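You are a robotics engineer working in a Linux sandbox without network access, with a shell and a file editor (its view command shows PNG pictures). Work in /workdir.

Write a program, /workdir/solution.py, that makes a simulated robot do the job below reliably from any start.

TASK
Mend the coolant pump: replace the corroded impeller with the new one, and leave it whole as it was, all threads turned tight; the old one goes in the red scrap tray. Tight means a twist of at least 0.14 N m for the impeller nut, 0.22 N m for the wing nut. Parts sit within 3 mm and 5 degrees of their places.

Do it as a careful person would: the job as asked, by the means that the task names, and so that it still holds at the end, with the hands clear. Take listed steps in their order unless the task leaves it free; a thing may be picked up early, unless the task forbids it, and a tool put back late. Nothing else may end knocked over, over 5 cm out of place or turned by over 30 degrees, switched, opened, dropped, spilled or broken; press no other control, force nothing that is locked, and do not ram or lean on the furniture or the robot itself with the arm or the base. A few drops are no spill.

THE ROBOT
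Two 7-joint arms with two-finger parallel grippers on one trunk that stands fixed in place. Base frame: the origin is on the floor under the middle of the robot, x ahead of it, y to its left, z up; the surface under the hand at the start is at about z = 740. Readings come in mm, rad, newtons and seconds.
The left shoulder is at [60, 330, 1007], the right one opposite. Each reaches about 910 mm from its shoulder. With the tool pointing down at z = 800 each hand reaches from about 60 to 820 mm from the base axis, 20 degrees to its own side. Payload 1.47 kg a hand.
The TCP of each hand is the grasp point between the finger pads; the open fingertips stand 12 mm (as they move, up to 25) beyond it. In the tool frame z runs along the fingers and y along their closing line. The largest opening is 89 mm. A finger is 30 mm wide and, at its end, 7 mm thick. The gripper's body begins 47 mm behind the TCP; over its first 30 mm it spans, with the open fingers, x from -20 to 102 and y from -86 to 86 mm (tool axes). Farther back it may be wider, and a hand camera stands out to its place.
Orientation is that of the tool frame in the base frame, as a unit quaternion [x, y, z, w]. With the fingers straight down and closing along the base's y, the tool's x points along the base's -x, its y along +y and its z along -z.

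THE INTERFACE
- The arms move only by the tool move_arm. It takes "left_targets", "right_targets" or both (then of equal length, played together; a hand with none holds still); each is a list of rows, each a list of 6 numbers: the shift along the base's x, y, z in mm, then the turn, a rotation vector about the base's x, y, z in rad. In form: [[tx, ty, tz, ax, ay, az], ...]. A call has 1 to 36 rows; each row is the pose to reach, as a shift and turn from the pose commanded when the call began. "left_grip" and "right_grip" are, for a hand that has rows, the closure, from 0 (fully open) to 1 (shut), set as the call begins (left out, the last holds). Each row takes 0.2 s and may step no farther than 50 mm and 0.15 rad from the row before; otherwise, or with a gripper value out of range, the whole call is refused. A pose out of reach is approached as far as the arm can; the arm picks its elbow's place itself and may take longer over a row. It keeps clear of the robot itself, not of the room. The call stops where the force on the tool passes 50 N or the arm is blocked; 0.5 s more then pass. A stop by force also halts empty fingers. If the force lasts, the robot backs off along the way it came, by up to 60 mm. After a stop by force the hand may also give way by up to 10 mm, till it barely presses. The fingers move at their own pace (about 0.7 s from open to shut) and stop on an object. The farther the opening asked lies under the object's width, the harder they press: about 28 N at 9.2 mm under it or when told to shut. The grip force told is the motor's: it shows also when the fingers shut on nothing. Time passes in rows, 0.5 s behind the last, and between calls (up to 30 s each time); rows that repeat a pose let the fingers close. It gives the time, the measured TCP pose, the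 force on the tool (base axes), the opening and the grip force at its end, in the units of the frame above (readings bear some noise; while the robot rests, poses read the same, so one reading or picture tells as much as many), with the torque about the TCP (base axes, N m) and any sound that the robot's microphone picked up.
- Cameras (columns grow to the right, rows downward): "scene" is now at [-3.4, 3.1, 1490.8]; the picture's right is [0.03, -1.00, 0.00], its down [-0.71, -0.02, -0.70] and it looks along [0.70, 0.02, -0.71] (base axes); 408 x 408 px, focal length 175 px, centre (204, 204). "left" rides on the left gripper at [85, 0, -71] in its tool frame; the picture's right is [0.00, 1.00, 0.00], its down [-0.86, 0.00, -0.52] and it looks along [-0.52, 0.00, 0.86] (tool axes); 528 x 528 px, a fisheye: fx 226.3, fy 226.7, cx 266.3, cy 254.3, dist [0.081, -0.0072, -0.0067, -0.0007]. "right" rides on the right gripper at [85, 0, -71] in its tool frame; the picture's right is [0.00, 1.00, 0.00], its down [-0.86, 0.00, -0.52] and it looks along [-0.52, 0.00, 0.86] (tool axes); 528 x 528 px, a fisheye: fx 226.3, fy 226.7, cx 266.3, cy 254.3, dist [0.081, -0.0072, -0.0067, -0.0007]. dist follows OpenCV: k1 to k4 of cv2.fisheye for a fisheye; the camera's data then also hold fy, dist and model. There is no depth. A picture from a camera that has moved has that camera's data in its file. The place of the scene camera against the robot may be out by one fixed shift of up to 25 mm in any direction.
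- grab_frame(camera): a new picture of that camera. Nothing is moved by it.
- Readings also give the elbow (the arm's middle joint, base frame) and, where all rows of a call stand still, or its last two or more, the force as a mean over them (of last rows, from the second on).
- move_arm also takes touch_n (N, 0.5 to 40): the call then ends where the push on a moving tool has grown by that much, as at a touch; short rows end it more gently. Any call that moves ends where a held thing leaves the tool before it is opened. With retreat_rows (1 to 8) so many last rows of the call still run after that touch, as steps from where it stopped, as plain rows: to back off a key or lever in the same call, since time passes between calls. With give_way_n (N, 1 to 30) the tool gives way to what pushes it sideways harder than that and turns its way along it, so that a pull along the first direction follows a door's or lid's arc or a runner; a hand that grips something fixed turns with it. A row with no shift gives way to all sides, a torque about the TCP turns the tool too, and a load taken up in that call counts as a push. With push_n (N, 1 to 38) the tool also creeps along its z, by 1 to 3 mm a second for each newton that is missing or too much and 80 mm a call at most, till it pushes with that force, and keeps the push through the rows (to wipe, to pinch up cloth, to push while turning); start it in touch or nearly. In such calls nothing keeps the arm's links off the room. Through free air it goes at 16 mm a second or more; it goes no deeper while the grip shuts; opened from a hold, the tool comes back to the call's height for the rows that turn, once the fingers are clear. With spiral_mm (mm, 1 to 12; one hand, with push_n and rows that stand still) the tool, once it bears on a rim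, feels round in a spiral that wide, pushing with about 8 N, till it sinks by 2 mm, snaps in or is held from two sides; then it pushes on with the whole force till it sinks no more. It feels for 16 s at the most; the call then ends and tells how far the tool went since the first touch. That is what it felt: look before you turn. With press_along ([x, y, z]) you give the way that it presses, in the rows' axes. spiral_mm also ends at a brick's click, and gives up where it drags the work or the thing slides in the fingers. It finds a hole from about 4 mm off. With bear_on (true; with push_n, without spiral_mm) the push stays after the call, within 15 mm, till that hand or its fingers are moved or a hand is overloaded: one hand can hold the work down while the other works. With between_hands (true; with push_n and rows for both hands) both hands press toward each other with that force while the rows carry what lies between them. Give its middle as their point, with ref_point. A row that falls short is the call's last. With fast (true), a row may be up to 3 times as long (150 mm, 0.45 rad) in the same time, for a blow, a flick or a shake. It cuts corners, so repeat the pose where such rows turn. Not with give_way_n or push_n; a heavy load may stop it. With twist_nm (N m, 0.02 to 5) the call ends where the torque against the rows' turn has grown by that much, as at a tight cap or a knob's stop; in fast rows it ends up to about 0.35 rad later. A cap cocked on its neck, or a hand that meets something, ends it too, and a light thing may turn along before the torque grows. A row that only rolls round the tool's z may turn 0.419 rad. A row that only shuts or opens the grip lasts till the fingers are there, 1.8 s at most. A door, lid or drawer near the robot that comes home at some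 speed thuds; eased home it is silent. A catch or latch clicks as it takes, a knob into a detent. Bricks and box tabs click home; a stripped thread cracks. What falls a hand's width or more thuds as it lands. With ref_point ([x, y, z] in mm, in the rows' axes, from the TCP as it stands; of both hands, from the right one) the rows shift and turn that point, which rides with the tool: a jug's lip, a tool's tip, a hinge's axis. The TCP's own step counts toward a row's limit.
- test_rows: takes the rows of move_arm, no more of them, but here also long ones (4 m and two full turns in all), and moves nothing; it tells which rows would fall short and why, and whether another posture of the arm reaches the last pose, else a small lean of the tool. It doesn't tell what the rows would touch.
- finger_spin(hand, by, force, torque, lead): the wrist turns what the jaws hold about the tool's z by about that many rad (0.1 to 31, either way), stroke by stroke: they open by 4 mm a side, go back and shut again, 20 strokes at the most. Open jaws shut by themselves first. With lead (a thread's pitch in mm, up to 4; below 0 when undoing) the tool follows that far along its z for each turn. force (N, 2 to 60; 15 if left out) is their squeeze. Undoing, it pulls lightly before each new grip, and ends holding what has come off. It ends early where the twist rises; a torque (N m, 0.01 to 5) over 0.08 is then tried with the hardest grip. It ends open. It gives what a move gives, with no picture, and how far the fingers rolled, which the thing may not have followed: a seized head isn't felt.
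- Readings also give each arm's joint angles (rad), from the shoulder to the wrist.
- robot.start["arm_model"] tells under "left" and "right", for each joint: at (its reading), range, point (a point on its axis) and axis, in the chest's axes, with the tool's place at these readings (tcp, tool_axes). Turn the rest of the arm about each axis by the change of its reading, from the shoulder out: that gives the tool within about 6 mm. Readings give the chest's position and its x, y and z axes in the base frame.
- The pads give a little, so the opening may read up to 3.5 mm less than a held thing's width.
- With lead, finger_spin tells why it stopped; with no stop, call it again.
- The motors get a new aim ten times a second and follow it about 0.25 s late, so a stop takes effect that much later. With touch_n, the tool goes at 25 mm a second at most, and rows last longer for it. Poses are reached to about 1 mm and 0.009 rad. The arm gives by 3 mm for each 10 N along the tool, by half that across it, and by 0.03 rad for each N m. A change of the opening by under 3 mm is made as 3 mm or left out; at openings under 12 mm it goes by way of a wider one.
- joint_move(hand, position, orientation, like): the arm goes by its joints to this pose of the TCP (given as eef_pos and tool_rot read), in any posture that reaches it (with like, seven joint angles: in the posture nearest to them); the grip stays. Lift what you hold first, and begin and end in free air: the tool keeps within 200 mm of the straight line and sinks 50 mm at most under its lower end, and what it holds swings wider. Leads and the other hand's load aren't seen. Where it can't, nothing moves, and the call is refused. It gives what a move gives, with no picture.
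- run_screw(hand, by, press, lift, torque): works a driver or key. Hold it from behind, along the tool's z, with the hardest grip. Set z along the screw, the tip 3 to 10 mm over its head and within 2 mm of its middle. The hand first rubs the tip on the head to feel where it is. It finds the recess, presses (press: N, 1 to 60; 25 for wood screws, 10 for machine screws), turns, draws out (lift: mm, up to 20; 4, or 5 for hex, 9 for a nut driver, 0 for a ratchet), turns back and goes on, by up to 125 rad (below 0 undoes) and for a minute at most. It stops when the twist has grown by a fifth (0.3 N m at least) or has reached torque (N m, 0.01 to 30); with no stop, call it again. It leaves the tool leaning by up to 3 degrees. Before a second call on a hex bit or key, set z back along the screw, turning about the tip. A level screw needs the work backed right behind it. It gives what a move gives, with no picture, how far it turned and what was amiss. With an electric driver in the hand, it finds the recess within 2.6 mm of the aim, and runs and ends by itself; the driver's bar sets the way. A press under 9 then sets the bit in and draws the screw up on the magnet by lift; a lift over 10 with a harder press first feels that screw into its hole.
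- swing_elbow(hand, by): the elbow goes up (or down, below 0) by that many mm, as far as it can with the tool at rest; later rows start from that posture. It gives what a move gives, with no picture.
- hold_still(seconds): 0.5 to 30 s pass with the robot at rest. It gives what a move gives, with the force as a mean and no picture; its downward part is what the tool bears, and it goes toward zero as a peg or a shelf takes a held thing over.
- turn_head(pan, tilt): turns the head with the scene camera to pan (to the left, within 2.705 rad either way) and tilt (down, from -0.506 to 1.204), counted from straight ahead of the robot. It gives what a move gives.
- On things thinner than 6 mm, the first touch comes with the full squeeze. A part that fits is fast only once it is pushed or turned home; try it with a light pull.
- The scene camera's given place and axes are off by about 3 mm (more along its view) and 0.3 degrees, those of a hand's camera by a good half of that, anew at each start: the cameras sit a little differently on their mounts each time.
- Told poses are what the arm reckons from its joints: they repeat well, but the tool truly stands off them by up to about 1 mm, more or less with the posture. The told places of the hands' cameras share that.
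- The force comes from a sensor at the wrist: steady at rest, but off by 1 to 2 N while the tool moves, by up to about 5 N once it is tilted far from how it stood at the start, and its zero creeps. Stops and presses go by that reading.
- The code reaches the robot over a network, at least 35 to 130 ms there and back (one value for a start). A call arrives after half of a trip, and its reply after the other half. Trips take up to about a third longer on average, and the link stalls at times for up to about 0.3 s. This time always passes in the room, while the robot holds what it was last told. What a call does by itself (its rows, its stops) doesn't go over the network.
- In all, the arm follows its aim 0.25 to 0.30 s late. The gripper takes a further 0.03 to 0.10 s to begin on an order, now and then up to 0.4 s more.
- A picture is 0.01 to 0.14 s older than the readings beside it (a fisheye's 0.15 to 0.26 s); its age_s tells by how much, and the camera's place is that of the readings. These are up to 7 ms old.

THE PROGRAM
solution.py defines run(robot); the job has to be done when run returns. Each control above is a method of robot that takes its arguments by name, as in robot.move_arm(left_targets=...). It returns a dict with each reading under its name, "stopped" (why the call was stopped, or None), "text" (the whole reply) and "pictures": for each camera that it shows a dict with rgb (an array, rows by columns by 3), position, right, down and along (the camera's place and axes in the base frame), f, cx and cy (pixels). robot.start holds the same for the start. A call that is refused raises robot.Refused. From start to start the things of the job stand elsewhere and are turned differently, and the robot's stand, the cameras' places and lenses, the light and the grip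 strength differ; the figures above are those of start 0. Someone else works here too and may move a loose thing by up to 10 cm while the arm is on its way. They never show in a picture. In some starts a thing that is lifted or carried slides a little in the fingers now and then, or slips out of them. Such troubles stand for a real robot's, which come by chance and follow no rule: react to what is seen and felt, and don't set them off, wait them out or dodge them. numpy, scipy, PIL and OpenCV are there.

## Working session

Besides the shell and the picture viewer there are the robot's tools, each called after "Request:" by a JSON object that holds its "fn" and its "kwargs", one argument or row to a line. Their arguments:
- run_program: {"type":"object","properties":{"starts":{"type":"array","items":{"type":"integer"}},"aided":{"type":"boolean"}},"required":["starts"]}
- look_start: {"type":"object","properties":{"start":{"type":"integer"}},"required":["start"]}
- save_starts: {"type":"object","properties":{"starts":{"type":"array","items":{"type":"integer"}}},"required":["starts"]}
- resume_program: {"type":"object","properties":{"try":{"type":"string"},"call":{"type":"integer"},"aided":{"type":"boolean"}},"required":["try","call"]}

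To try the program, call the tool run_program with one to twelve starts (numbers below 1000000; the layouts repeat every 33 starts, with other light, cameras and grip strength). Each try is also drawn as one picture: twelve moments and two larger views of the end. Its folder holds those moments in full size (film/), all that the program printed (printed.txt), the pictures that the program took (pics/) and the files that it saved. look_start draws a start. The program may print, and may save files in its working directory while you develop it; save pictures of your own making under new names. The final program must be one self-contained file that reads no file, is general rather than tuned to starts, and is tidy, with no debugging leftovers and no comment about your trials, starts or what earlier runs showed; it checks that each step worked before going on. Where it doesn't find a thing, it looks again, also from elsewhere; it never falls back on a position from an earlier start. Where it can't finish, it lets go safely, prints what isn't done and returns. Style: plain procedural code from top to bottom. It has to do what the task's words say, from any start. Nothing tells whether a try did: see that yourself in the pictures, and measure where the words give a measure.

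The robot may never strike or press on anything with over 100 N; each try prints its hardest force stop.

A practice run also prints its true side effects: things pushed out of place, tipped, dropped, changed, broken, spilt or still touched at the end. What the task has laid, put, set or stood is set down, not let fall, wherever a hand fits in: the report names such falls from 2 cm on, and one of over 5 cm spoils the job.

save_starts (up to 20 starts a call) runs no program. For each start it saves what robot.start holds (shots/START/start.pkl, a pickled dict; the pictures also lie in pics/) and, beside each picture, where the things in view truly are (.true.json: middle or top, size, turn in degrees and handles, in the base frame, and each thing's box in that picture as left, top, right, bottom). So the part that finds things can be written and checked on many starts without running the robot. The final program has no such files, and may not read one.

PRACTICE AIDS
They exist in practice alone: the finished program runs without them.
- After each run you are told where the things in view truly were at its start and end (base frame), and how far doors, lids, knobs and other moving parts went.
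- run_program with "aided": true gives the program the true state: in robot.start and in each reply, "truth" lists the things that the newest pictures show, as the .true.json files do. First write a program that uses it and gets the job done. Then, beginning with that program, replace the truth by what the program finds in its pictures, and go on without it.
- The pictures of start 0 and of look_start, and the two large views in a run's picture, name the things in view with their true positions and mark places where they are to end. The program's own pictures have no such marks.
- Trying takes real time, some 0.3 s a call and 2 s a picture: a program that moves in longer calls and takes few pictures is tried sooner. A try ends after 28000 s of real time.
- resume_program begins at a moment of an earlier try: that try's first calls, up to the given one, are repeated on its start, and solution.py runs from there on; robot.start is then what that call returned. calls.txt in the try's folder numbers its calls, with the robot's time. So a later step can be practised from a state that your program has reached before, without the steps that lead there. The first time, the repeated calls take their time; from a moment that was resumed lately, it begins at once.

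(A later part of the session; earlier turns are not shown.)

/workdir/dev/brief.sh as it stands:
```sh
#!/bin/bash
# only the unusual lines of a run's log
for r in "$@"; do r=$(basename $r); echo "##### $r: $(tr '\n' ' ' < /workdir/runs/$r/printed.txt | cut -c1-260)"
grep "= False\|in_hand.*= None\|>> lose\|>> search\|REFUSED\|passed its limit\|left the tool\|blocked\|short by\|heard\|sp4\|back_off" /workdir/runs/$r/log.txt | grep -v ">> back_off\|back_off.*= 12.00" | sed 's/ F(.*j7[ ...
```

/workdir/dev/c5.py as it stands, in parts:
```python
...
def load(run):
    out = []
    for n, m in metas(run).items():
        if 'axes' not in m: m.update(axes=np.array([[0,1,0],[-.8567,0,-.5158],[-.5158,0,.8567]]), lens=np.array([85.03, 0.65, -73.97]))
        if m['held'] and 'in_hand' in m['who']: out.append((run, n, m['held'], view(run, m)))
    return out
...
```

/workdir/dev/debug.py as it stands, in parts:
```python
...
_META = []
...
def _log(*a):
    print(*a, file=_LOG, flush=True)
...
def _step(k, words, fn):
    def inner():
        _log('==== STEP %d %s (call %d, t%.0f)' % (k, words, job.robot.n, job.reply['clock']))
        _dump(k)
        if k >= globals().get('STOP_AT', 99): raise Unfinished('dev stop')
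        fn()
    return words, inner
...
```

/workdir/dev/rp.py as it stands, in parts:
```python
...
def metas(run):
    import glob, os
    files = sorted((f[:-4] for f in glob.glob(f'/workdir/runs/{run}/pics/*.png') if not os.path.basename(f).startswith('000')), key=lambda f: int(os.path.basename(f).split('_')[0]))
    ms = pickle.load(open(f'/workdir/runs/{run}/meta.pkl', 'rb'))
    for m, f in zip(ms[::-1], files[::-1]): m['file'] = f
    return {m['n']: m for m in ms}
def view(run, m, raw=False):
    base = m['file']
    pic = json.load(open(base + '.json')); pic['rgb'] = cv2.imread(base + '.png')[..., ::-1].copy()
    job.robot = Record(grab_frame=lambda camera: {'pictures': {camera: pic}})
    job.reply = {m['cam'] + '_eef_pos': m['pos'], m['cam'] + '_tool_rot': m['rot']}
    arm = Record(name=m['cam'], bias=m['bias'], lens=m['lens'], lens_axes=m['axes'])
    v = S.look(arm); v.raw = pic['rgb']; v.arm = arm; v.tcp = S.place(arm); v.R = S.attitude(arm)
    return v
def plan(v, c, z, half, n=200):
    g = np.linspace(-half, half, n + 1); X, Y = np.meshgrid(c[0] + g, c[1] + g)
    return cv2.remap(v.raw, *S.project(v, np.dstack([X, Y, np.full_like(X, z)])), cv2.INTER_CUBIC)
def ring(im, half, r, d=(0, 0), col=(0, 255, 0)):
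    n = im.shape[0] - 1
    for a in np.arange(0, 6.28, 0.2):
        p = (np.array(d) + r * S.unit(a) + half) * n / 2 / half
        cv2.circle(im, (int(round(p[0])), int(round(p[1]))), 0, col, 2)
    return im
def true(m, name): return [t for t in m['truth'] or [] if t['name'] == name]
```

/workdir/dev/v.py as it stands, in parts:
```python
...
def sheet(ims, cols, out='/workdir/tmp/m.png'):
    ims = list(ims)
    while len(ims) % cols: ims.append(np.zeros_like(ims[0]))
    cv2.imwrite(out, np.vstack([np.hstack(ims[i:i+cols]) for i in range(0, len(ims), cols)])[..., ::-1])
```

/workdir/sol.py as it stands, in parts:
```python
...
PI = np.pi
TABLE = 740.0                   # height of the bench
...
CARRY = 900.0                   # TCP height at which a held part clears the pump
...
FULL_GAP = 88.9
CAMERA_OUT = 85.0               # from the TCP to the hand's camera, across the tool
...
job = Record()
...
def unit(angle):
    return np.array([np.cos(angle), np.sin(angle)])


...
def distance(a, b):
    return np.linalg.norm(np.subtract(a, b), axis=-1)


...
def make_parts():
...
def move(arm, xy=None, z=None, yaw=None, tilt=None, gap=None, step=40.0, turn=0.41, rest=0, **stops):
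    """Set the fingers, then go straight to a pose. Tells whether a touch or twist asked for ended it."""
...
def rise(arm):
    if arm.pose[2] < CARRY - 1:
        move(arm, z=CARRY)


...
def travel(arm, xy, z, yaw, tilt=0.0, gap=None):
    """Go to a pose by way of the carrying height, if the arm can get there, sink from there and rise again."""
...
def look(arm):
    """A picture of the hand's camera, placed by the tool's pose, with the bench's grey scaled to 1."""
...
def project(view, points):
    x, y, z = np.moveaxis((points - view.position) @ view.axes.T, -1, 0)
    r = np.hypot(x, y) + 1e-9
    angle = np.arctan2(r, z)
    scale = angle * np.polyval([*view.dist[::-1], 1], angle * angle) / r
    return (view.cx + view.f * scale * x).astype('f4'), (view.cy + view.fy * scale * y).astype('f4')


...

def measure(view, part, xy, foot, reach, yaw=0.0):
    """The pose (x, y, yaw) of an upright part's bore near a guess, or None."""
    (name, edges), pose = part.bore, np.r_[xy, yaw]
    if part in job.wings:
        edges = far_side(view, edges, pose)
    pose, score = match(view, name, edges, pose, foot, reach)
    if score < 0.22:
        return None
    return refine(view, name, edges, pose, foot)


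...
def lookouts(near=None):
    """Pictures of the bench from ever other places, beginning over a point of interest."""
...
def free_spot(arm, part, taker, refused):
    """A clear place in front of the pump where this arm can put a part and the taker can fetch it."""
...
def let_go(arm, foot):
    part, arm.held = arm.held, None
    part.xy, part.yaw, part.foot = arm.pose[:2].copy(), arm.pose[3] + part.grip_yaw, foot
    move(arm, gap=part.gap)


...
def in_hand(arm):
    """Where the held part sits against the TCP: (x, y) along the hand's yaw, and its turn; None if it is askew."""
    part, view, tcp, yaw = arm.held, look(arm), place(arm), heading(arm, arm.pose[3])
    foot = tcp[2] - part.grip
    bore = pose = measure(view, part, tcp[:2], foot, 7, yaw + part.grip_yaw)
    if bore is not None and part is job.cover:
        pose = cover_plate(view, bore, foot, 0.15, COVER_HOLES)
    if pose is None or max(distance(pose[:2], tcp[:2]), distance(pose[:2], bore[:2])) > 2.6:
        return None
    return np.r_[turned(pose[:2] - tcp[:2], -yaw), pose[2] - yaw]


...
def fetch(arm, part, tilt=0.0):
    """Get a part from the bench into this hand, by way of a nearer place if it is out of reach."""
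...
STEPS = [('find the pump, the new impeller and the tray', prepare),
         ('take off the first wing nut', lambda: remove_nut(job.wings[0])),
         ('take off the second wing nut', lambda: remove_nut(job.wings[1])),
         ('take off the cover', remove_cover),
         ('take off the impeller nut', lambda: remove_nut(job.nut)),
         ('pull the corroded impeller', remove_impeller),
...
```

Request:
{"fn": "run_program", "kwargs": {
  "starts": [236,237,239,241,243,246,247,248,249,252,253,262],
  "aided": true
}}

```text
start 236: the program ran to its end; ended at 916 s after 517 calls; force stops 0; side effects: none; picture: runs/029_start236/film.png
truly, at the start (base frame, mm): new impeller middle [659.0, -215.0, 753.0], turned 80.0 degrees; pump cover middle [585.0, -50.0, 837.0], turned -90.0 degrees; wing nut middle [585.0, 10.0, 836.0], turned -90.0 degrees; wing nut middle [585.0, -110.0, 836.0], turned -90.0 degrees; red scrap tray top [670.0, 180.0, 744.0], turned -90.0 degrees
truly, at the end (base frame, mm): pump cover middle [586.0, -50.0, 837.0], turned -90.0 degrees; impeller nut middle [585.0, -50.0, 837.0], turned -86.0 degrees; wing nut middle [585.0, 10.0, 836.0], turned 89.0 degrees; wing nut middle [585.0, -110.0, 836.0], turned -77.0 degrees; corroded impeller middle [670.0, 182.0, 757.0], turned -116.0 degrees; red scrap tray top [670.0, 180.0, 744.0], turned -90.0 degrees
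The pump is mended and the corroded impeller lies in the scrap tray.

start 237: the program ran to its end; ended at 951 s after 571 calls; force stops 0; side effects: none; picture: runs/029_start237/film.png
truly, at the start (base frame, mm): new impeller middle [728.0, -168.0, 753.0], turned 4.0 degrees; pump cover middle [635.0, -50.0, 837.0], turned -90.0 degrees; wing nut middle [635.0, 10.0, 836.0], turned -90.0 degrees; wing nut middle [635.0, -110.0, 836.0], turned -90.0 degrees; red scrap tray top [720.0, 180.0, 744.0], turned -90.0 degrees
truly, at the end (base frame, mm): pump cover middle [635.0, -50.0, 837.0], turned -90.0 degrees; impeller nut middle [635.0, -50.0, 837.0], turned 70.0 degrees; wing nut middle [635.0, 10.0, 836.0], turned 99.0 degrees; wing nut middle [635.0, -110.0, 836.0], turned -74.0 degrees; corroded impeller middle [723.0, 187.0, 757.0], turned -117.0 degrees; red scrap tray top [720.0, 180.0, 744.0], turned -90.0 degrees
The pump is mended and the corroded impeller lies in the scrap tray.

start 239: the program ran to its end; ended at 893 s after 508 calls; force stops 0; side effects: none; picture: runs/029_start239/film.png
truly, at the start (base frame, mm): new impeller middle [642.0, -200.0, 753.0], turned -137.0 degrees; pump cover middle [585.0, -50.0, 837.0], turned -90.0 degrees; wing nut middle [585.0, 10.0, 836.0], turned -90.0 degrees; wing nut middle [585.0, -110.0, 836.0], turned -90.0 degrees; red scrap tray top [579.0, 109.0, 744.0], turned -165.0 degrees; scrap tray middle [579.0, 109.0, 752.0], turned -165.0 degrees
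truly, at the end (base frame, mm): pump cover middle [585.0, -50.0, 837.0], turned -90.0 degrees; impeller nut middle [585.0, -50.0, 837.0], turned -158.0 degrees; wing nut middle [585.0, 10.0, 836.0], turned 97.0 degrees; wing nut middle [585.0, -110.0, 836.0], turned -76.0 degrees; corroded impeller middle [581.0, 112.0, 757.0], turned 31.0 degrees; red scrap tray top [579.0, 109.0, 744.0], turned -165.0 degrees
The pump is mended and the corroded impeller lies in the scrap tray.

start 241: the program ran to its end; ended at 936 s after 543 calls; force stops 0; side effects: none; picture: runs/029_start241/film.png
truly, at the start (base frame, mm): new impeller middle [711.0, -213.0, 753.0], turned 126.0 degrees; pump cover middle [635.0, 0.0, 837.0], turned -90.0 degrees; wing nut middle [635.0, 60.0, 836.0], turned -90.0 degrees; wing nut middle [635.0, -60.0, 836.0], turned -90.0 degrees; red scrap tray top [720.0, 230.0, 744.0], turned -90.0 degrees
truly, at the end (base frame, mm): pump cover middle [635.0, 0.0, 837.0], turned -90.0 degrees; impeller nut middle [635.0, 0.0, 837.0], turned -68.0 degrees; wing nut middle [635.0, 60.0, 836.0], turned -85.0 degrees; wing nut middle [635.0, -60.0, 836.0], turned -81.0 degrees; corroded impeller middle [722.0, 232.0, 757.0], turned -90.0 degrees; red scrap tray top [720.0, 230.0, 744.0], turned -90.0 degrees
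The impeller nut slipped out of the fingers.
The pump is mended and the corroded impeller lies in the scrap tray.

start 243: the program ran to its end; ended at 854 s after 519 calls; force stops 0; side effects: none; picture: runs/029_start243/film.png
truly, at the start (base frame, mm): new impeller middle [600.0, -214.0, 753.0], turned 45.0 degrees; pump cover middle [585.0, 50.0, 837.0], turned -90.0 degrees; wing nut middle [585.0, 110.0, 836.0], turned -90.0 degrees; wing nut middle [585.0, -10.0, 836.0], turned -90.0 degrees; red scrap tray top [670.0, 280.0, 744.0], turned -90.0 degrees; scrap tray middle [670.0, 280.0, 752.0], turned -90.0 degrees
truly, at the end (base frame, mm): pump cover middle [585.0, 50.0, 837.0], turned -90.0 degrees; impeller nut middle [585.0, 50.0, 837.0], turned 67.0 degrees; wing nut middle [585.0, 110.0, 836.0], turned -86.0 degrees; wing nut middle [585.0, -10.0, 836.0], turned -81.0 degrees; corroded impeller middle [672.0, 277.0, 757.0], turned -99.0 degrees; red scrap tray top [670.0, 280.0, 744.0], turned -90.0 degrees
The pump is mended and the corroded impeller lies in the scrap tray.

start 246: the program ran to its end; ended at 993 s after 558 calls; force stops 0; side effects: none; picture: runs/029_start246/film.png
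truly, at the start (base frame, mm): new impeller middle [770.0, -75.0, 753.0], turned -56.0 degrees; pump cover middle [635.0, 0.0, 837.0], turned -90.0 degrees; wing nut middle [635.0, 60.0, 836.0], turned -90.0 degrees; wing nut middle [635.0, -60.0, 836.0], turned -90.0 degrees; red scrap tray top [720.0, 230.0, 744.0], turned -90.0 degrees
truly, at the end (base frame, mm): pump cover middle [635.0, 1.0, 837.0], turned -90.0 degrees; impeller nut middle [635.0, 0.0, 837.0], turned -180.0 degrees; wing nut middle [635.0, 60.0, 836.0], turned -89.0 degrees; wing nut middle [635.0, -60.0, 836.0], turned -76.0 degrees; corroded impeller middle [719.0, 229.0, 757.0], turned -92.0 degrees; red scrap tray top [720.0, 230.0, 744.0], turned -90.0 degrees
The pump is mended and the corroded impeller lies in the scrap tray.

start 247: the program ran to its end; ended at 914 s after 529 calls; force stops 0; side effects: none; picture: runs/029_start247/film.png
truly, at the start (base frame, mm): new impeller middle [534.0, 74.0, 753.0], turned -143.0 degrees; pump cover middle [585.0, -50.0, 837.0], turned -90.0 degrees; impeller nut middle [585.0, -50.0, 837.0], turned -90.0 degrees; wing nut middle [585.0, 10.0, 836.0], turned -90.0 degrees; wing nut middle [585.0, -110.0, 836.0], turned -90.0 degrees; red scrap tray top [670.0, 180.0, 744.0], turned -90.0 degrees
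truly, at the end (base frame, mm): pump cover middle [585.0, -49.0, 837.0], turned -90.0 degrees; impeller nut middle [585.0, -50.0, 837.0], turned -99.0 degrees; wing nut middle [585.0, 10.0, 836.0], turned 93.0 degrees; wing nut middle [585.0, -110.0, 836.0], turned -78.0 degrees; corroded impeller middle [671.0, 179.0, 757.0], turned -123.0 degrees; red scrap tray top [670.0, 180.0, 744.0], turned -90.0 degrees
The pump is mended and the corroded impeller lies in the scrap tray.

start 248: the program ran to its end; ended at 930 s after 524 calls; force stops 0; side effects: none; picture: runs/029_start248/film.png
truly, at the start (base frame, mm): new impeller middle [619.0, -196.0, 753.0], turned -43.0 degrees; pump cover middle [585.0, -50.0, 837.0], turned -90.0 degrees; wing nut middle [585.0, 10.0, 836.0], turned -90.0 degrees; wing nut middle [585.0, -110.0, 836.0], turned -90.0 degrees; red scrap tray top [670.0, 180.0, 744.0], turned -90.0 degrees
truly, at the end (base frame, mm): pump cover middle [585.0, -50.0, 837.0], turned -90.0 degrees; impeller nut middle [585.0, -50.0, 837.0], turned -98.0 degrees; wing nut middle [585.0, 10.0, 836.0], turned 94.0 degrees; wing nut middle [585.0, -110.0, 836.0], turned -164.0 degrees; corroded impeller middle [674.0, 183.0, 757.0], turned -118.0 degrees; red scrap tray top [670.0, 180.0, 744.0], turned -90.0 degrees
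The pump is mended and the corroded impeller lies in the scrap tray.

start 249: the program ran to its end; ended at 836 s after 564 calls; force stops 0; side effects: cp scrap was pushed out of place; picture: runs/029_start249/film.png
truly, at the start (base frame, mm): new impeller middle [631.0, -119.0, 753.0], turned 95.0 degrees; pump cover middle [585.0, 0.0, 837.0], turned -90.0 degrees; wing nut middle [585.0, 60.0, 836.0], turned -90.0 degrees; wing nut middle [585.0, -60.0, 836.0], turned -90.0 degrees; red scrap tray top [670.0, 230.0, 744.0], turned -90.0 degrees
truly, at the end (base frame, mm): pump cover middle [585.0, 0.0, 837.0], turned -90.0 degrees; wing nut middle [448.0, 95.0, 750.0], turned -96.0 degrees; wing nut middle [537.0, 106.0, 747.0], turned 41.0 degrees; corroded impeller middle [340.0, 133.0, 757.0], turned 81.0 degrees; red scrap tray top [347.0, 127.0, 744.0], turned 94.0 degrees; scrap tray middle [347.0, 127.0, 752.0], turned 94.0 degrees
The impeller nut slipped out of the fingers.
The second wing nut slipped out of the fingers.
Stopped: the second wing nut cannot be picked up.
Not done: tighten one wing nut; tighten the other wing nut; check the work.

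start 252: the program ran to its end; ended at 881 s after 516 calls; force stops 0; side effects: none; picture: runs/029_start252/film.png
truly, at the start (base frame, mm): new impeller middle [725.0, -239.0, 753.0], turned 136.0 degrees; pump cover middle [635.0, 0.0, 837.0], turned -90.0 degrees; wing nut middle [635.0, 60.0, 836.0], turned -90.0 degrees; wing nut middle [635.0, -60.0, 836.0], turned -90.0 degrees; red scrap tray top [720.0, 230.0, 744.0], turned -90.0 degrees; scrap tray middle [720.0, 230.0, 752.0], turned -90.0 degrees
truly, at the end (base frame, mm): pump cover middle [635.0, 0.0, 837.0], turned -89.0 degrees; impeller nut middle [635.0, 0.0, 837.0], turned -131.0 degrees; wing nut middle [635.0, 60.0, 836.0], turned -86.0 degrees; wing nut middle [635.0, -60.0, 836.0], turned -80.0 degrees; corroded impeller middle [720.0, 228.0, 757.0], turned -93.0 degrees; red scrap tray top [720.0, 230.0, 744.0], turned -90.0 degrees
The pump is mended and the corroded impeller lies in the scrap tray.

start 253: the program ran to its end; ended at 864 s after 508 calls; force stops 0; side effects: none; picture: runs/029_start253/film.png
truly, at the start (base frame, mm): new impeller middle [557.0, -139.0, 753.0], turned 5.0 degrees; pump cover middle [635.0, -50.0, 837.0], turned -90.0 degrees; wing nut middle [635.0, 10.0, 836.0], turned -90.0 degrees; wing nut middle [635.0, -110.0, 836.0], turned -90.0 degrees; red scrap tray top [605.0, 104.0, 744.0], turned 65.0 degrees; scrap tray middle [605.0, 104.0, 752.0], turned 65.0 degrees
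truly, at the end (base frame, mm): new impeller middle [635.0, -50.0, 818.0], turned 36.0 degrees; pump cover middle [635.0, -49.0, 837.0], turned -90.0 degrees; impeller nut middle [635.0, -50.0, 837.0], turned -102.0 degrees; wing nut middle [635.0, 10.0, 836.0], turned 68.0 degrees; wing nut middle [635.0, -110.0, 836.0], turned 101.0 degrees; corroded impeller middle [603.0, 104.0, 757.0], turned 43.0 degrees; red scrap tray top [605.0, 104.0, 744.0], turned 65.0 degrees
The pump is mended and the corroded impeller lies in the scrap tray.

start 262: the program ran to its end; ended at 935 s after 575 calls; force stops 0; side effects: none; picture: runs/029_start262/film.png
truly, at the start (base frame, mm): new impeller middle [745.0, -231.0, 753.0], turned -11.0 degrees; pump cover middle [635.0, 50.0, 837.0], turned -90.0 degrees; wing nut middle [635.0, 110.0, 836.0], turned -90.0 degrees; wing nut middle [635.0, -10.0, 836.0], turned -90.0 degrees; red scrap tray top [720.0, 280.0, 744.0], turned -90.0 degrees
truly, at the end (base frame, mm): pump cover middle [635.0, 51.0, 837.0], turned -90.0 degrees; impeller nut middle [635.0, 50.0, 837.0], turned -101.0 degrees; wing nut middle [635.0, 110.0, 836.0], turned -83.0 degrees; wing nut middle [635.0, -10.0, 836.0], turned -81.0 degrees; corroded impeller middle [723.0, 286.0, 757.0], turned -94.0 degrees; red scrap tray top [720.0, 280.0, 744.0], turned -90.0 degrees
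The new impeller slipped out of the fingers.
The cover slipped out of the fingers.
The pump is mended and the corroded impeller lies in the scrap tray.
```

```bash
cd /workdir; cp sol.py dev/sol_v2.py; N=9 dev/brief.sh runs/029_* | cut -c1-170
```

```text
##### 029_start236: The pump is mended and the corroded impeller lies in the scrap tray. 
##### 029_start237: The pump is mended and the corroded impeller lies in the scrap tray. 
  << in_hand(right) = None T(635 -49 881) y-90.0 t1
  << offer(right cover) = False 
  << in_hand(right) = None T(636 -50 879) y-90.0 t0
  << offer(right cover) = False 
  << in_hand(right) = None T(635 -50 879) y-90.0 t0
  << offer(right cover) = False 
  << in_hand(right) = None T(635 -50 880) y-90.0 t0
##### 029_start239: The pump is mended and the corroded impeller lies in the scrap tray. 
#353 t629 r n3 pu9 sp4 p(584.9 -50.8 856.0) y3.11 l0.022 STOP:stopped in row 3 (right hand): it sank and bears again, or i the right tool went since the first touch: [-1.
##### 029_start241: The impeller nut slipped out of the fingers. The pump is mended and the corroded impeller lies in the scrap tray. 
  << inspect(new_impeller) = False (708.9 -211.2) T(683 -157 753) y127.0 t0
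>> search (new_impeller ())
#299 t522 l n8 p(456.1 19.9 901.6) y-2.25 l0.002 STOP:stopped in row 7 (left hand): the held thing left the tool;  heard: thud
>> lose (left)
  << inspect(impeller_nut) = False (456.1 19.9) 
>> search (impeller_nut ())
##### 029_start243: The pump is mended and the corroded impeller lies in the scrap tray. 
##### 029_start246: The pump is mended and the corroded impeller lies in the scrap tray. 
  << in_hand(left) = None T(636 1 874) y-90.0 t0
  << offer(left cover) = False 
  << in_hand(left) = None T(635 0 877) y-86.0 t0
  << offer(left cover) = False 
##### 029_start247: The pump is mended and the corroded impeller lies in the scrap tray. 
##### 029_start248: The pump is mended and the corroded impeller lies in the scrap tray. 
##### 029_start249: The impeller nut slipped out of the fingers. The second wing nut slipped out of the fingers. Stopped: the second wing nut cannot be picked up. Not don
#290 t505 l n8 p(406.0 20.3 900.0) y-1.85 l0.002 STOP:stopped in row 8 (left hand): the held thing left the tool;  heard: thud
>> lose (left)
  << inspect(impeller_nut) = False (406.0 20.3) T(400 89 747) y50.0 t0
>> search (impeller_nut ())
#397 t663 l n4 p(524.6 159.1 900.9) y-1.52 l0.002 STOP:stopped in row 4 (left hand): the held thing left the tool;  heard: thud
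>> lose (left)
  << inspect(second_wing_nut) = False (524.6 159.1) T(445 100 750) y-95.0 t0 T(537 106 747) y41.0 t121
>> search (second_wing_nut ())
  << grasp(left second_wing_nut) = False 
##### 029_start252: The pump is mended and the corroded impeller lies in the scrap tray. 
##### 029_start253: The pump is mended and the corroded impeller lies in the scrap tray. 
#351 t607 r n3 pu9 sp4 p(633.7 -49.1 856.6) y-3.14 l0.007 STOP:stopped in row 3 (right hand): it sank and bears again, or i the right tool went since the first touch: [-1
##### 029_start262: The new impeller slipped out of the fingers. The cover slipped out of the fingers. The pump is mended and the corroded impeller lies in the scrap tray
  << inspect(new_impeller) = False (729.9 -229.6) T(659 -239 753) y-14.0 t0
>> search (new_impeller ())
#265 t448 r n4 p(661.5 -238.9 878.6) y-3.08 l0.007 STOP:stopped in row 4 (right hand): the held thing left the tool; 
>> lose (right)
#387 t638 l n4 p(453.8 291.1 898.3) y-3.13 l0.004 STOP:stopped in row 4 (left hand): the held thing left the tool;  
>> lose (left)
  << in_hand(left) = None T(636 50 880) y-90.0 t0
  << offer(left cover) = False 
```

View /workdir/runs/029_start249/film.png

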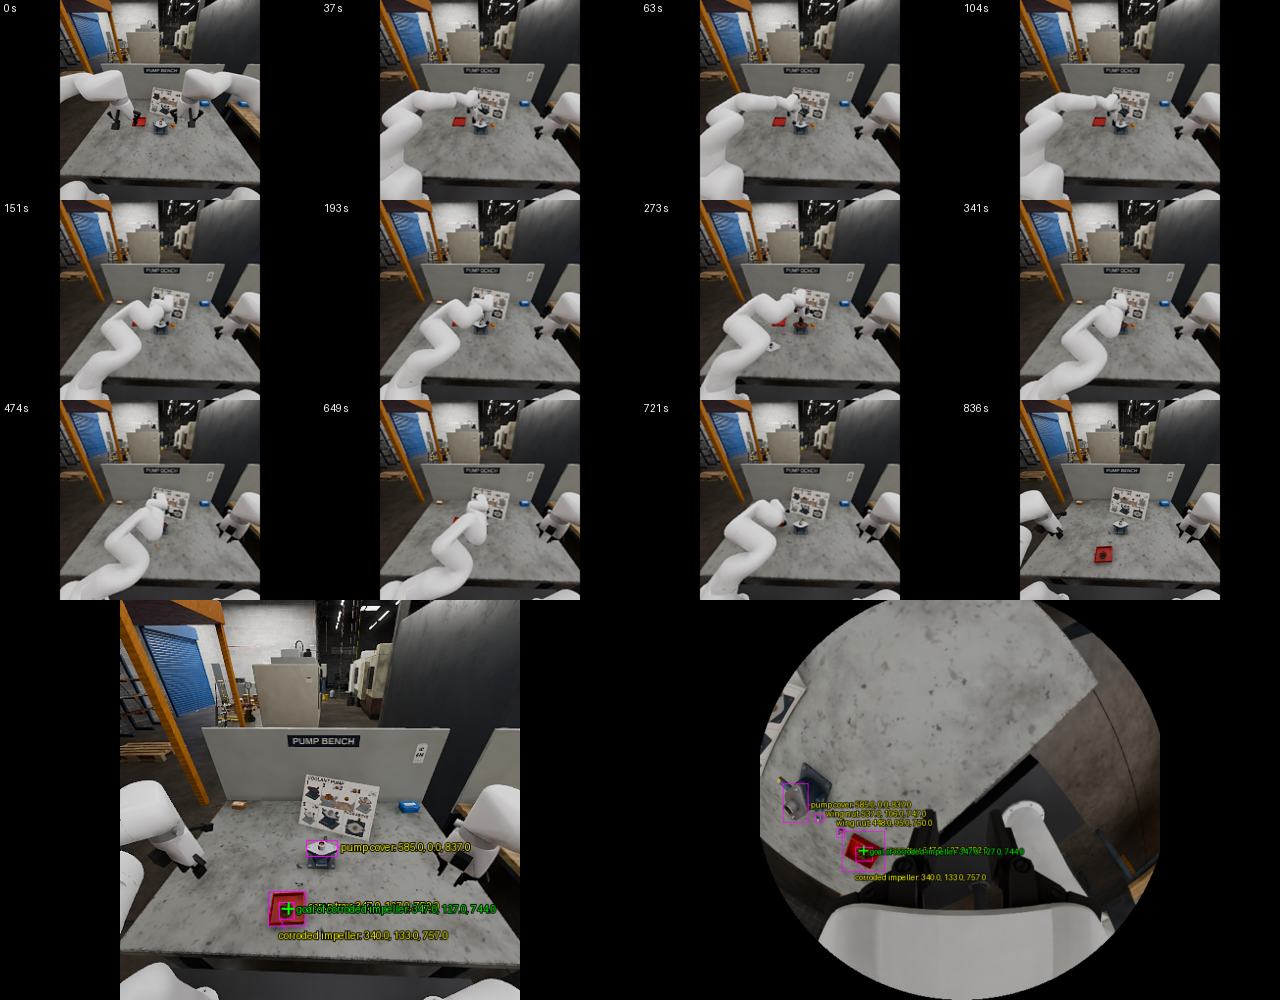

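```bash
cd /workdir && awk '/^#397/{f=1} f' runs/029_start249/log.txt | grep -v "^#.*test_rows\|match()\|measure(" | grep "<<\|>>\|G0" | cut -c1-150 | head -40; echo; grep -B7 "in_hand(right) = None" runs/029_start237/log.txt | grep -v "^#.* t[0-9]" | cut -c1-150; cat dev/rp.py
```

```text
>> lose (left)
  << lose(left) = None 
>> fetch (left second_wing_nut)
  << inspect(second_wing_nut) = False (524.6 159.1) T(445 100 750) y-95.0 t0 T(537 106 747) y41.0 t121
>> search (second_wing_nut ())
  << spot(second_wing_nut) = True (617.5 170.1) T(445 100 750) y-95.0 t0 T(537 106 747) y41.0 t121
  << search(second_wing_nut) = None 
  << inspect(second_wing_nut) = True (613.7 173.9) T(445 100 750) y-95.0 t0 T(537 106 747) y41.0 t121
>> grasp (left second_wing_nut 2.4 0.0)
#415 t682 l n1 G0 p(614.3 173.1 769.5) y2.43 l0.007 F(0.6 -0.6 2.8) M(-0.13 -0.02 -0.02) g19.6 j7-1.0  
  << grasp(left second_wing_nut) = False 
  << inspect(second_wing_nut) = True (620.9 174.6) T(445 100 750) y-95.0 t0 T(537 106 747) y41.0 t121
  << inspect(second_wing_nut) = True (619.3 175.8) T(445 100 750) y-95.0 t0 T(537 106 747) y41.0 t121
>> grasp (left second_wing_nut 2.4 0.0)
#423 t691 l n1 G0 p(619.6 176.2 769.0) y2.40 l0.006 F(-0.4 1.1 2.7) M(-0.06 -0.09 -0.07) g20.0 j7-1.0  
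  << grasp(left second_wing_nut) = False 
  << inspect(second_wing_nut) = True (625.8 177.4) T(445 100 750) y-95.0 t0 T(537 106 747) y41.0 t121
>> grasp (left second_wing_nut 2.4 0.0)
#429 t698 l n1 G0 p(626.2 176.8 769.3) y2.43 l0.008 F(-1.8 0.5 2.8) M(0.01 -0.12 0.01) g20.5 j7-1.0  
  << grasp(left second_wing_nut) = False 
  << inspect(second_wing_nut) = True (617.0 179.1) T(537 106 747) y41.0 t121
  << inspect(second_wing_nut) = True (622.9 171.9) T(445 100 750) y-95.0 t0 T(537 106 747) y41.0 t121
  << inspect(second_wing_nut) = True (613.1 175.7) T(445 100 750) y-95.0 t0
  << inspect(second_wing_nut) = True (619.9 182.8) T(445 100 750) y-95.0 t0 T(537 106 747) y41.0 t121
  << inspect(second_wing_nut) = True (618.8 185.5) T(445 100 750) y-95.0 t0 T(537 106 747) y41.0 t121
>> grasp (left second_wing_nut 2.4 0.0)
#462 t731 l n1 G0 p(618.8 185.2 769.5) y2.40 l0.006 F(-0.4 0.2 3.0) M(-0.15 0.00 -0.11) g14.3 j7-1.0  
  << grasp(left second_wing_nut) = True 
  << fetch(left second_wing_nut) = None 
>> offer (left second_wing_nut 4.7 (0.0 0.0) False)
  << in_hand(left) = None T(445 100 750) y-95.0 t0 T(537 106 747) y41.0 t121
  << offer(left second_wing_nut) = False 
>> park (left left)
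  << free_spot(left second_wing_nut left) = ((525.16 159.46) 4.77) 
>> set_down (left (525.2 159.5) 740.0 4.8)
  << set_down(left) = False 
  << free_spot(left second_wing_nut left) = ((465.16 199.46) 4.77) 
>> set_down (left (465.2 199.5) 740.0 4.8)
  << set_down(left) = False 
  << free_spot(left second_wing_nut left) = ((385.16 179.46) 4.77) 

#365 pic right
  << match() = ((634.50 -49.90 -1.57) 0.18) pale
  << measure(cover) = None 
  << in_hand(right) = None T(635 -49 881) y-90.0 t1
--
#380 test_rows ok
#384 pic right
  << match() = ((635.57 -51.40 -1.57) 0.17) pale
  << measure(cover) = None 
  << in_hand(right) = None T(636 -50 879) y-90.0 t0
--
#398 test_rows ok
#402 pic right
  << match() = ((634.27 -51.20 -1.57) 0.19) pale
  << measure(cover) = None 
  << in_hand(right) = None T(635 -50 879) y-90.0 t0
--
#417 test_rows ok
#421 pic right
  << match() = ((632.63 -51.37 -1.57) 0.13) pale
  << measure(cover) = None 
  << in_hand(right) = None T(635 -50 880) y-90.0 t0
import sys, json, pickle, numpy as np, cv2
sys.path.insert(0, '/workdir')
import sol as S
from sol import job, Record
from v import sheet
np.set_printoptions(precision=2, suppress=True, linewidth=170)
def metas(run):
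    import glob, os
    files = sorted((f[:-4] for f in glob.glob(f'/workdir/runs/{run}/pics/*.png') if not os.path.basename(f).startswith('000')), key=lambda f: int(os.path.basename(f).split('_')[0]))
    ms = pickle.load(open(f'/workdir/runs/{run}/meta.pkl', 'rb'))
    for m, f in zip(ms[::-1], files[::-1]): m['file'] = f
    return {m['n']: m for m in ms}
def view(run, m, raw=False):
    base = m['file']
    pic = json.load(open(base + '.json')); pic['rgb'] = cv2.imread(base + '.png')[..., ::-1].copy()
    job.robot = Record(grab_frame=lambda camera: {'pictures': {camera: pic}})
    job.reply = {m['cam'] + '_eef_pos': m['pos'], m['cam'] + '_tool_rot': m['rot']}
    arm = Record(name=m['cam'], bias=m['bias'], lens=m['lens'], lens_axes=m['axes'])
    v = S.look(arm); v.raw = pic['rgb']; v.arm = arm; v.tcp = S.place(arm); v.R = S.attitude(arm)
    return v
def plan(v, c, z, half, n=200):
    g = np.linspace(-half, half, n + 1); X, Y = np.meshgrid(c[0] + g, c[1] + g)
    return cv2.remap(v.raw, *S.project(v, np.dstack([X, Y, np.full_like(X, z)])), cv2.INTER_CUBIC)
def ring(im, half, r, d=(0, 0), col=(0, 255, 0)):
    n = im.shape[0] - 1
    for a in np.arange(0, 6.28, 0.2):
        p = (np.array(d) + r * S.unit(a) + half) * n / 2 / half
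        cv2.circle(im, (int(round(p[0])), int(round(p[1]))), 0, col, 2)
    return im
def true(m, name): return [t for t in m['truth'] or [] if t['name'] == name]
```

```bash
cd /workdir && cat > dev/c8.py <<'E'
from rp import *
S.make_parts()
ims=[]
ms=metas('029_start237')
for n in (365,384):
    v=view('029_start237',ms[n]); ims.append(cv2.resize(v.raw[110:400,120:410],(400,400),interpolation=cv2.INTER_CUBIC))
    ims.append(ring(plan(v,v.tcp[:2],v.tcp[2]-2,30,399),30,13))
ms=metas('029_start249')
ks=[k for k in ms if k>397][:4]
for n in ks:
    v=view('029_start249',ms[n]); ims.append(cv2.resize(v.raw,(400,400),interpolation=cv2.INTER_AREA))
sheet(ims,4)
E
cd dev && grep -n "def sheet" -A8 v.py; python3 c8.py
```

```text
24:def sheet(ims, cols, out='/workdir/tmp/m.png'):
25-    ims = list(ims)
26-    while len(ims) % cols: ims.append(np.zeros_like(ims[0]))
27-    cv2.imwrite(out, np.vstack([np.hstack(ims[i:i+cols]) for i in range(0, len(ims), cols)])[..., ::-1])
```

View /workdir/tmp/m.png

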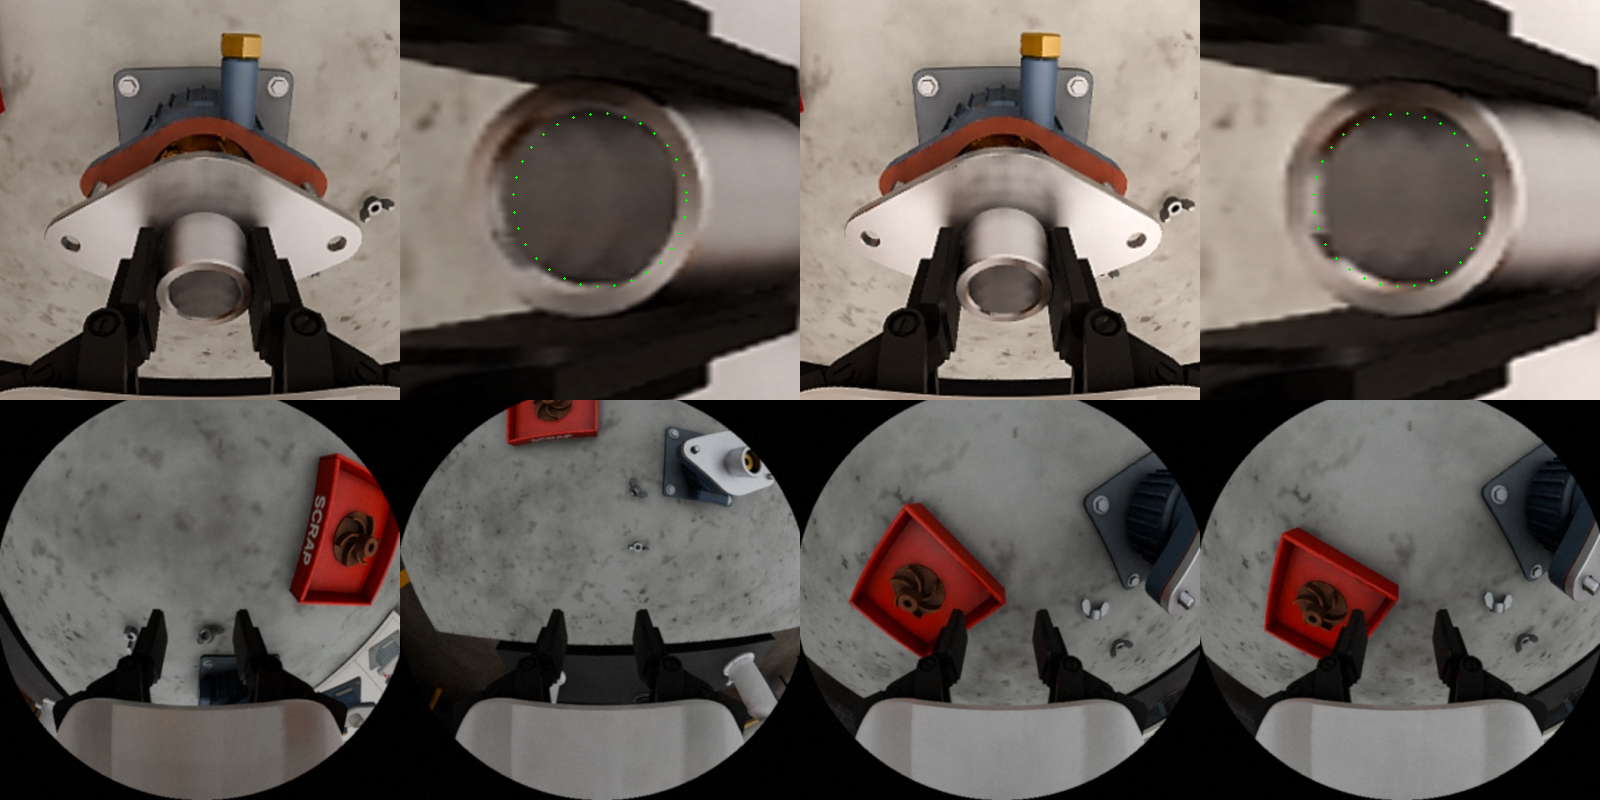

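```bash
cd /workdir && cat > dev/c9.py <<'E'
from rp import *
S.make_parts()
ims=[]
def virt(v,c,half=26,n=299):
    d=c-v.position; d/=np.linalg.norm(d); r=np.cross(d,[0,0,1]); r/=np.linalg.norm(r); u=np.cross(d,r)
    g=np.linspace(-half,half,n+1); P=c+g[None,:,None]*r+g[:,None,None]*u
    return cv2.remap(v.raw,*S.project(v,P),cv2.INTER_CUBIC)
ms=metas('029_start249')
cands=[]
for n,m in ms.items():
    for t in true(m,'wing nut'):
        c=np.array(t['centre'],float); 
        d=np.linalg.norm(c-np.array(m['pos'])-0)
        cands.append((n,c,t))
out=[]
for n,c,t in cands:
    v=view('029_start249',ms[n]); d=np.linalg.norm(c-v.position); el=np.degrees(np.arcsin((v.position[2]-c[2])/d))
    if d<215: out.append((d,n,el,t['tilt'],virt(v,c)))
out.sort(key=lambda x:x[0])
for d,n,el,t,im in out[:15]:
    cv2.putText(im,'%d d%.0f e%.0f t%d'%(n,d,el,t),(3,15),0,0.5,(0,255,0),1); ims.append(im)
sheet(ims,5)
print(true(ms[max(ms)],'wing nut'))
E
cd dev && python3 c9.py; python3 - <<'E'
import pickle
s=pickle.load(open('/workdir/shots/0/start.pkl','rb')) if __import__('os').path.exists('/workdir/shots/0/start.pkl') else None
if s:
    for j in s['arm_model']['left']['joints'] if 'joints' in s['arm_model']['left'] else [s['arm_model']['left']]: print(j)
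E
```

```text
[{'name': 'wing nut', 'centre': [448.0, 95.0, 750.0], 'size': [36.0, 16.0, 20.0], 'yaw': -96.0, 'tilt': 0, 'foot_top_z': [740.0, 760.0]}, {'name': 'wing nut', 'centre': [537.0, 106.0, 747.0], 'size': [36.0, 16.0, 20.0], 'yaw': 41.0, 'tilt': 121, 'foot_top_z': [735.0, 759.0]}]
{'at': [0.80739, -0.20752, -0.12514, 1.77919, -0.02583, 1.56853, -2.45638], 'range': [[-3.05433, 3.05433], [-2.02458, 2.05949], [-3.05433, 3.05433], [-0.05236, 3.15905], [-3.05433, 3.05433], [-1.65806, 3.10669], [-3.05433, 3.05433]], 'point': [[60.0, 330.0, 0.0], [60.0, 330.0, 0.0], [18.3, 373.6, 286.7], [58.2, 341.3, 297.4], [324.9, 126.0, 374.1], [324.9, 126.0, 374.1], [383.7, 78.0, 277.1]], 'axis': [[0.0, 0.0, -1.0], [0.7225, 0.6913, 0.0], [0.1424, -0.1489, -0.9785], [0.6324, 0.7742, -0.0257], [-0.7744, 0.6327, 0.0025], [0.6327, 0.7744, 0.0001], [0.0001, -0.0002, 1.0]], 'slides': [False, False, False, False, False, False, False], 'tcp': [383.7, 78.0, 127.3], 'tool_axes': [[-1.0, -0.0002, 0.0001], [-0.0002, 1.0, 0.0002], [-0.0001, 0.0002, -1.0]]}
```

View /workdir/tmp/m.png

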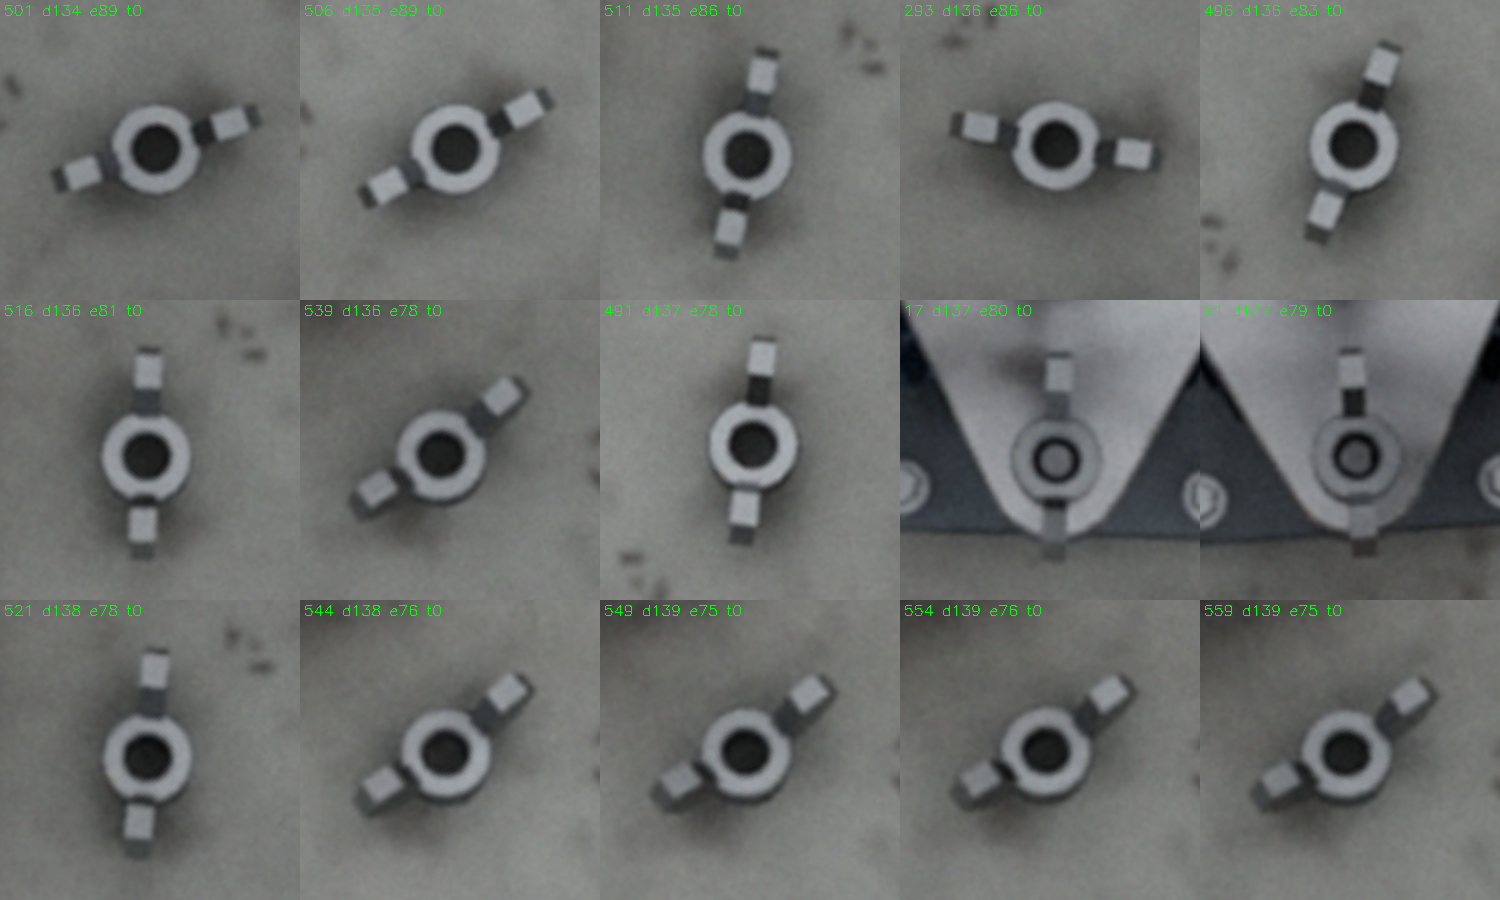

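```bash
cd /workdir/dev && python3 - <<'E'
s=open('c9.py').read()
s=s.replace("if d<215:","if d<235 and (el<62 or t['tilt']>5):").replace("out[:15]","([o for o in out if o[3]>5][:5]+[o for o in out if o[3]<5][:5])")
open('c9.py','w').write(s)
E
python3 c9.py >/dev/null
```

```text
(no output)
```

View /workdir/tmp/m.png

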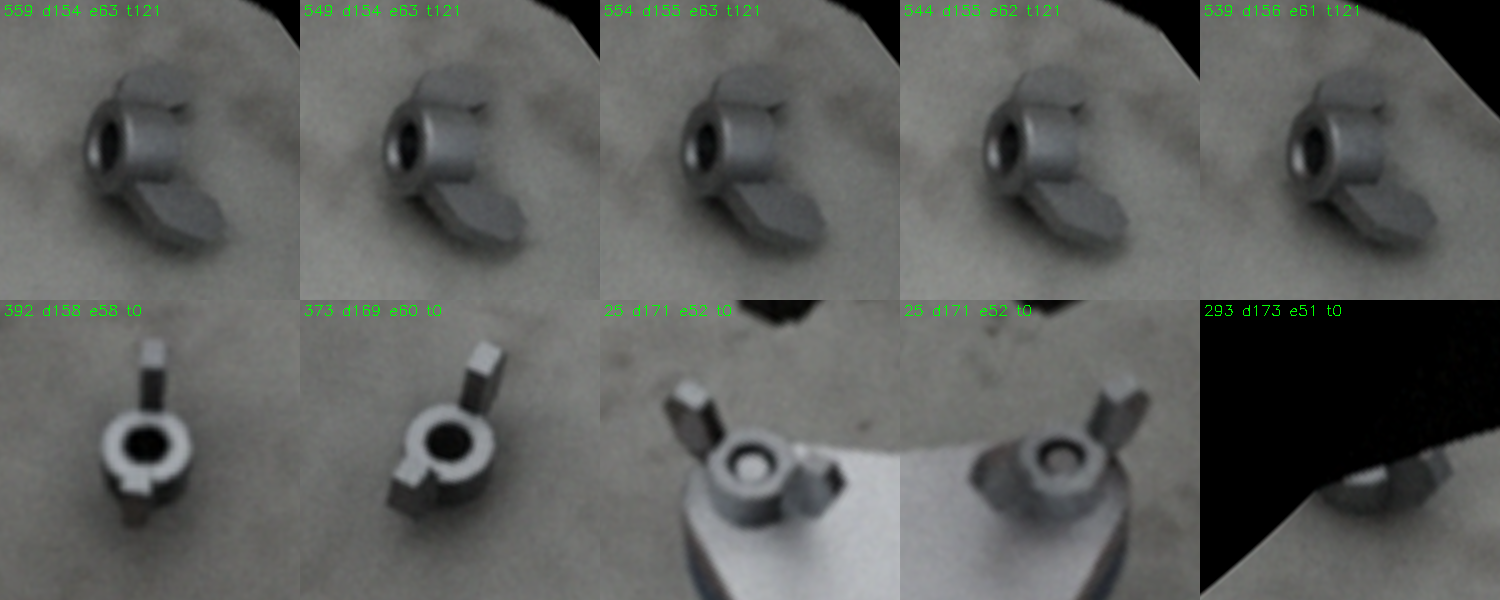

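```bash
cd /workdir && python3 - <<'E'
s=open('sol.py').read()
s=s.replace('''def measure(view, part, xy, foot, reach, yaw=0.0):''','''def measure(view, part, xy, foot, reach, yaw=0.0, least=0.22):''').replace("    if score < 0.22:\n","    if score < least:\n")
s=s.replace("measure(view, part, tcp[:2], foot, 7, yaw + part.grip_yaw)","measure(view, part, tcp[:2], foot, 7, yaw + part.grip_yaw, 0.1)")
open('sol.py','w').write(s)
E
cat > dev/h1.py <<'E'

# ---- harness: tip nuts over and photograph them
def _near(part, xy):
    key = 'wing nut' if 'wing' in part.name else part.name
    ts = [t for t in job.robot.truth if t['name'] == key and not any(o is not part and o.xy is not None and o.name[-8:] == part.name[-8:] and distance(o.xy, t['centre'][:2]) < 6 for o in job.parts)]
    return min(ts, key=lambda t: distance(t['centre'][:2], xy), default=None)
def _tip():
    rng = np.random.default_rng(int(abs(job.robot.start['left_eef_pos'][0] * 10)))
    for part in (job.wings[0], job.wings[1], job.nut, job.wings[0], job.wings[1], job.nut):
        if getattr(part, 'tipped', False): continue
        arm = part.arm
        fetch(arm, part)
        xy, _ = free_spot(arm, part, arm, [])
        mode = rng.integers(3)
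        tilt = (1.15, 1.3, rng.uniform(0.3, 0.9))[mode]
        _log('@@ TIP', part.name, mode, tilt)
        travel(arm, xy, TABLE + 75 if mode < 2 else 860, arm.side * PI / 2, tilt)
        if mode < 2:
            move(arm, z=TABLE + 10, step=2, touch_n=3)
            _log('@@ joints', job.reply[arm.name + '_joint angles'], job.reply[arm.name + '_elbow'])
            move(arm, z=arm.pose[2] + 1)
        let_go(arm, TABLE); rise(arm); move(arm, tilt=0.0)
        t = None
        for view in islice(lookouts(part.xy), 3):
            t = _near(part, part.xy) or t
            _META[-1]['tag'] = ('far', part.name); 
        _log('@@ LANDED', part.name, mode, t, 'from', part.xy)
        if t is None: part.tipped = True; continue
        part.xy, part.yaw, part.tipped = np.array(t['centre'][:2]), np.radians(t['yaw']), t['tilt'] > 5
        for z in (CARRY, 830):
            if z < CARRY and distance(part.xy, job.pump.xy) < 150: continue
            for roll, back in ((PI, CAMERA_OUT), (PI / 2, 0), (3 * PI / 2, 0), (PI, 0)):
                yaw = arm.side * roll
                try: travel(arm, part.xy + back * unit(yaw), z, yaw, gap=FULL_GAP)
                except OutOfReach: continue
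                look(arm); _META[-1]['tag'] = ('close', part.name, z, tuple(part.xy))
        _pk.dump(_META, open('meta.pkl', 'wb'))
        rise(arm)
STEPS[5:] = [_step(5, 'tip', _tip)]
E
cat sol.py dev/debug.py dev/h1.py > solution.py
```

```text
(no output)
```

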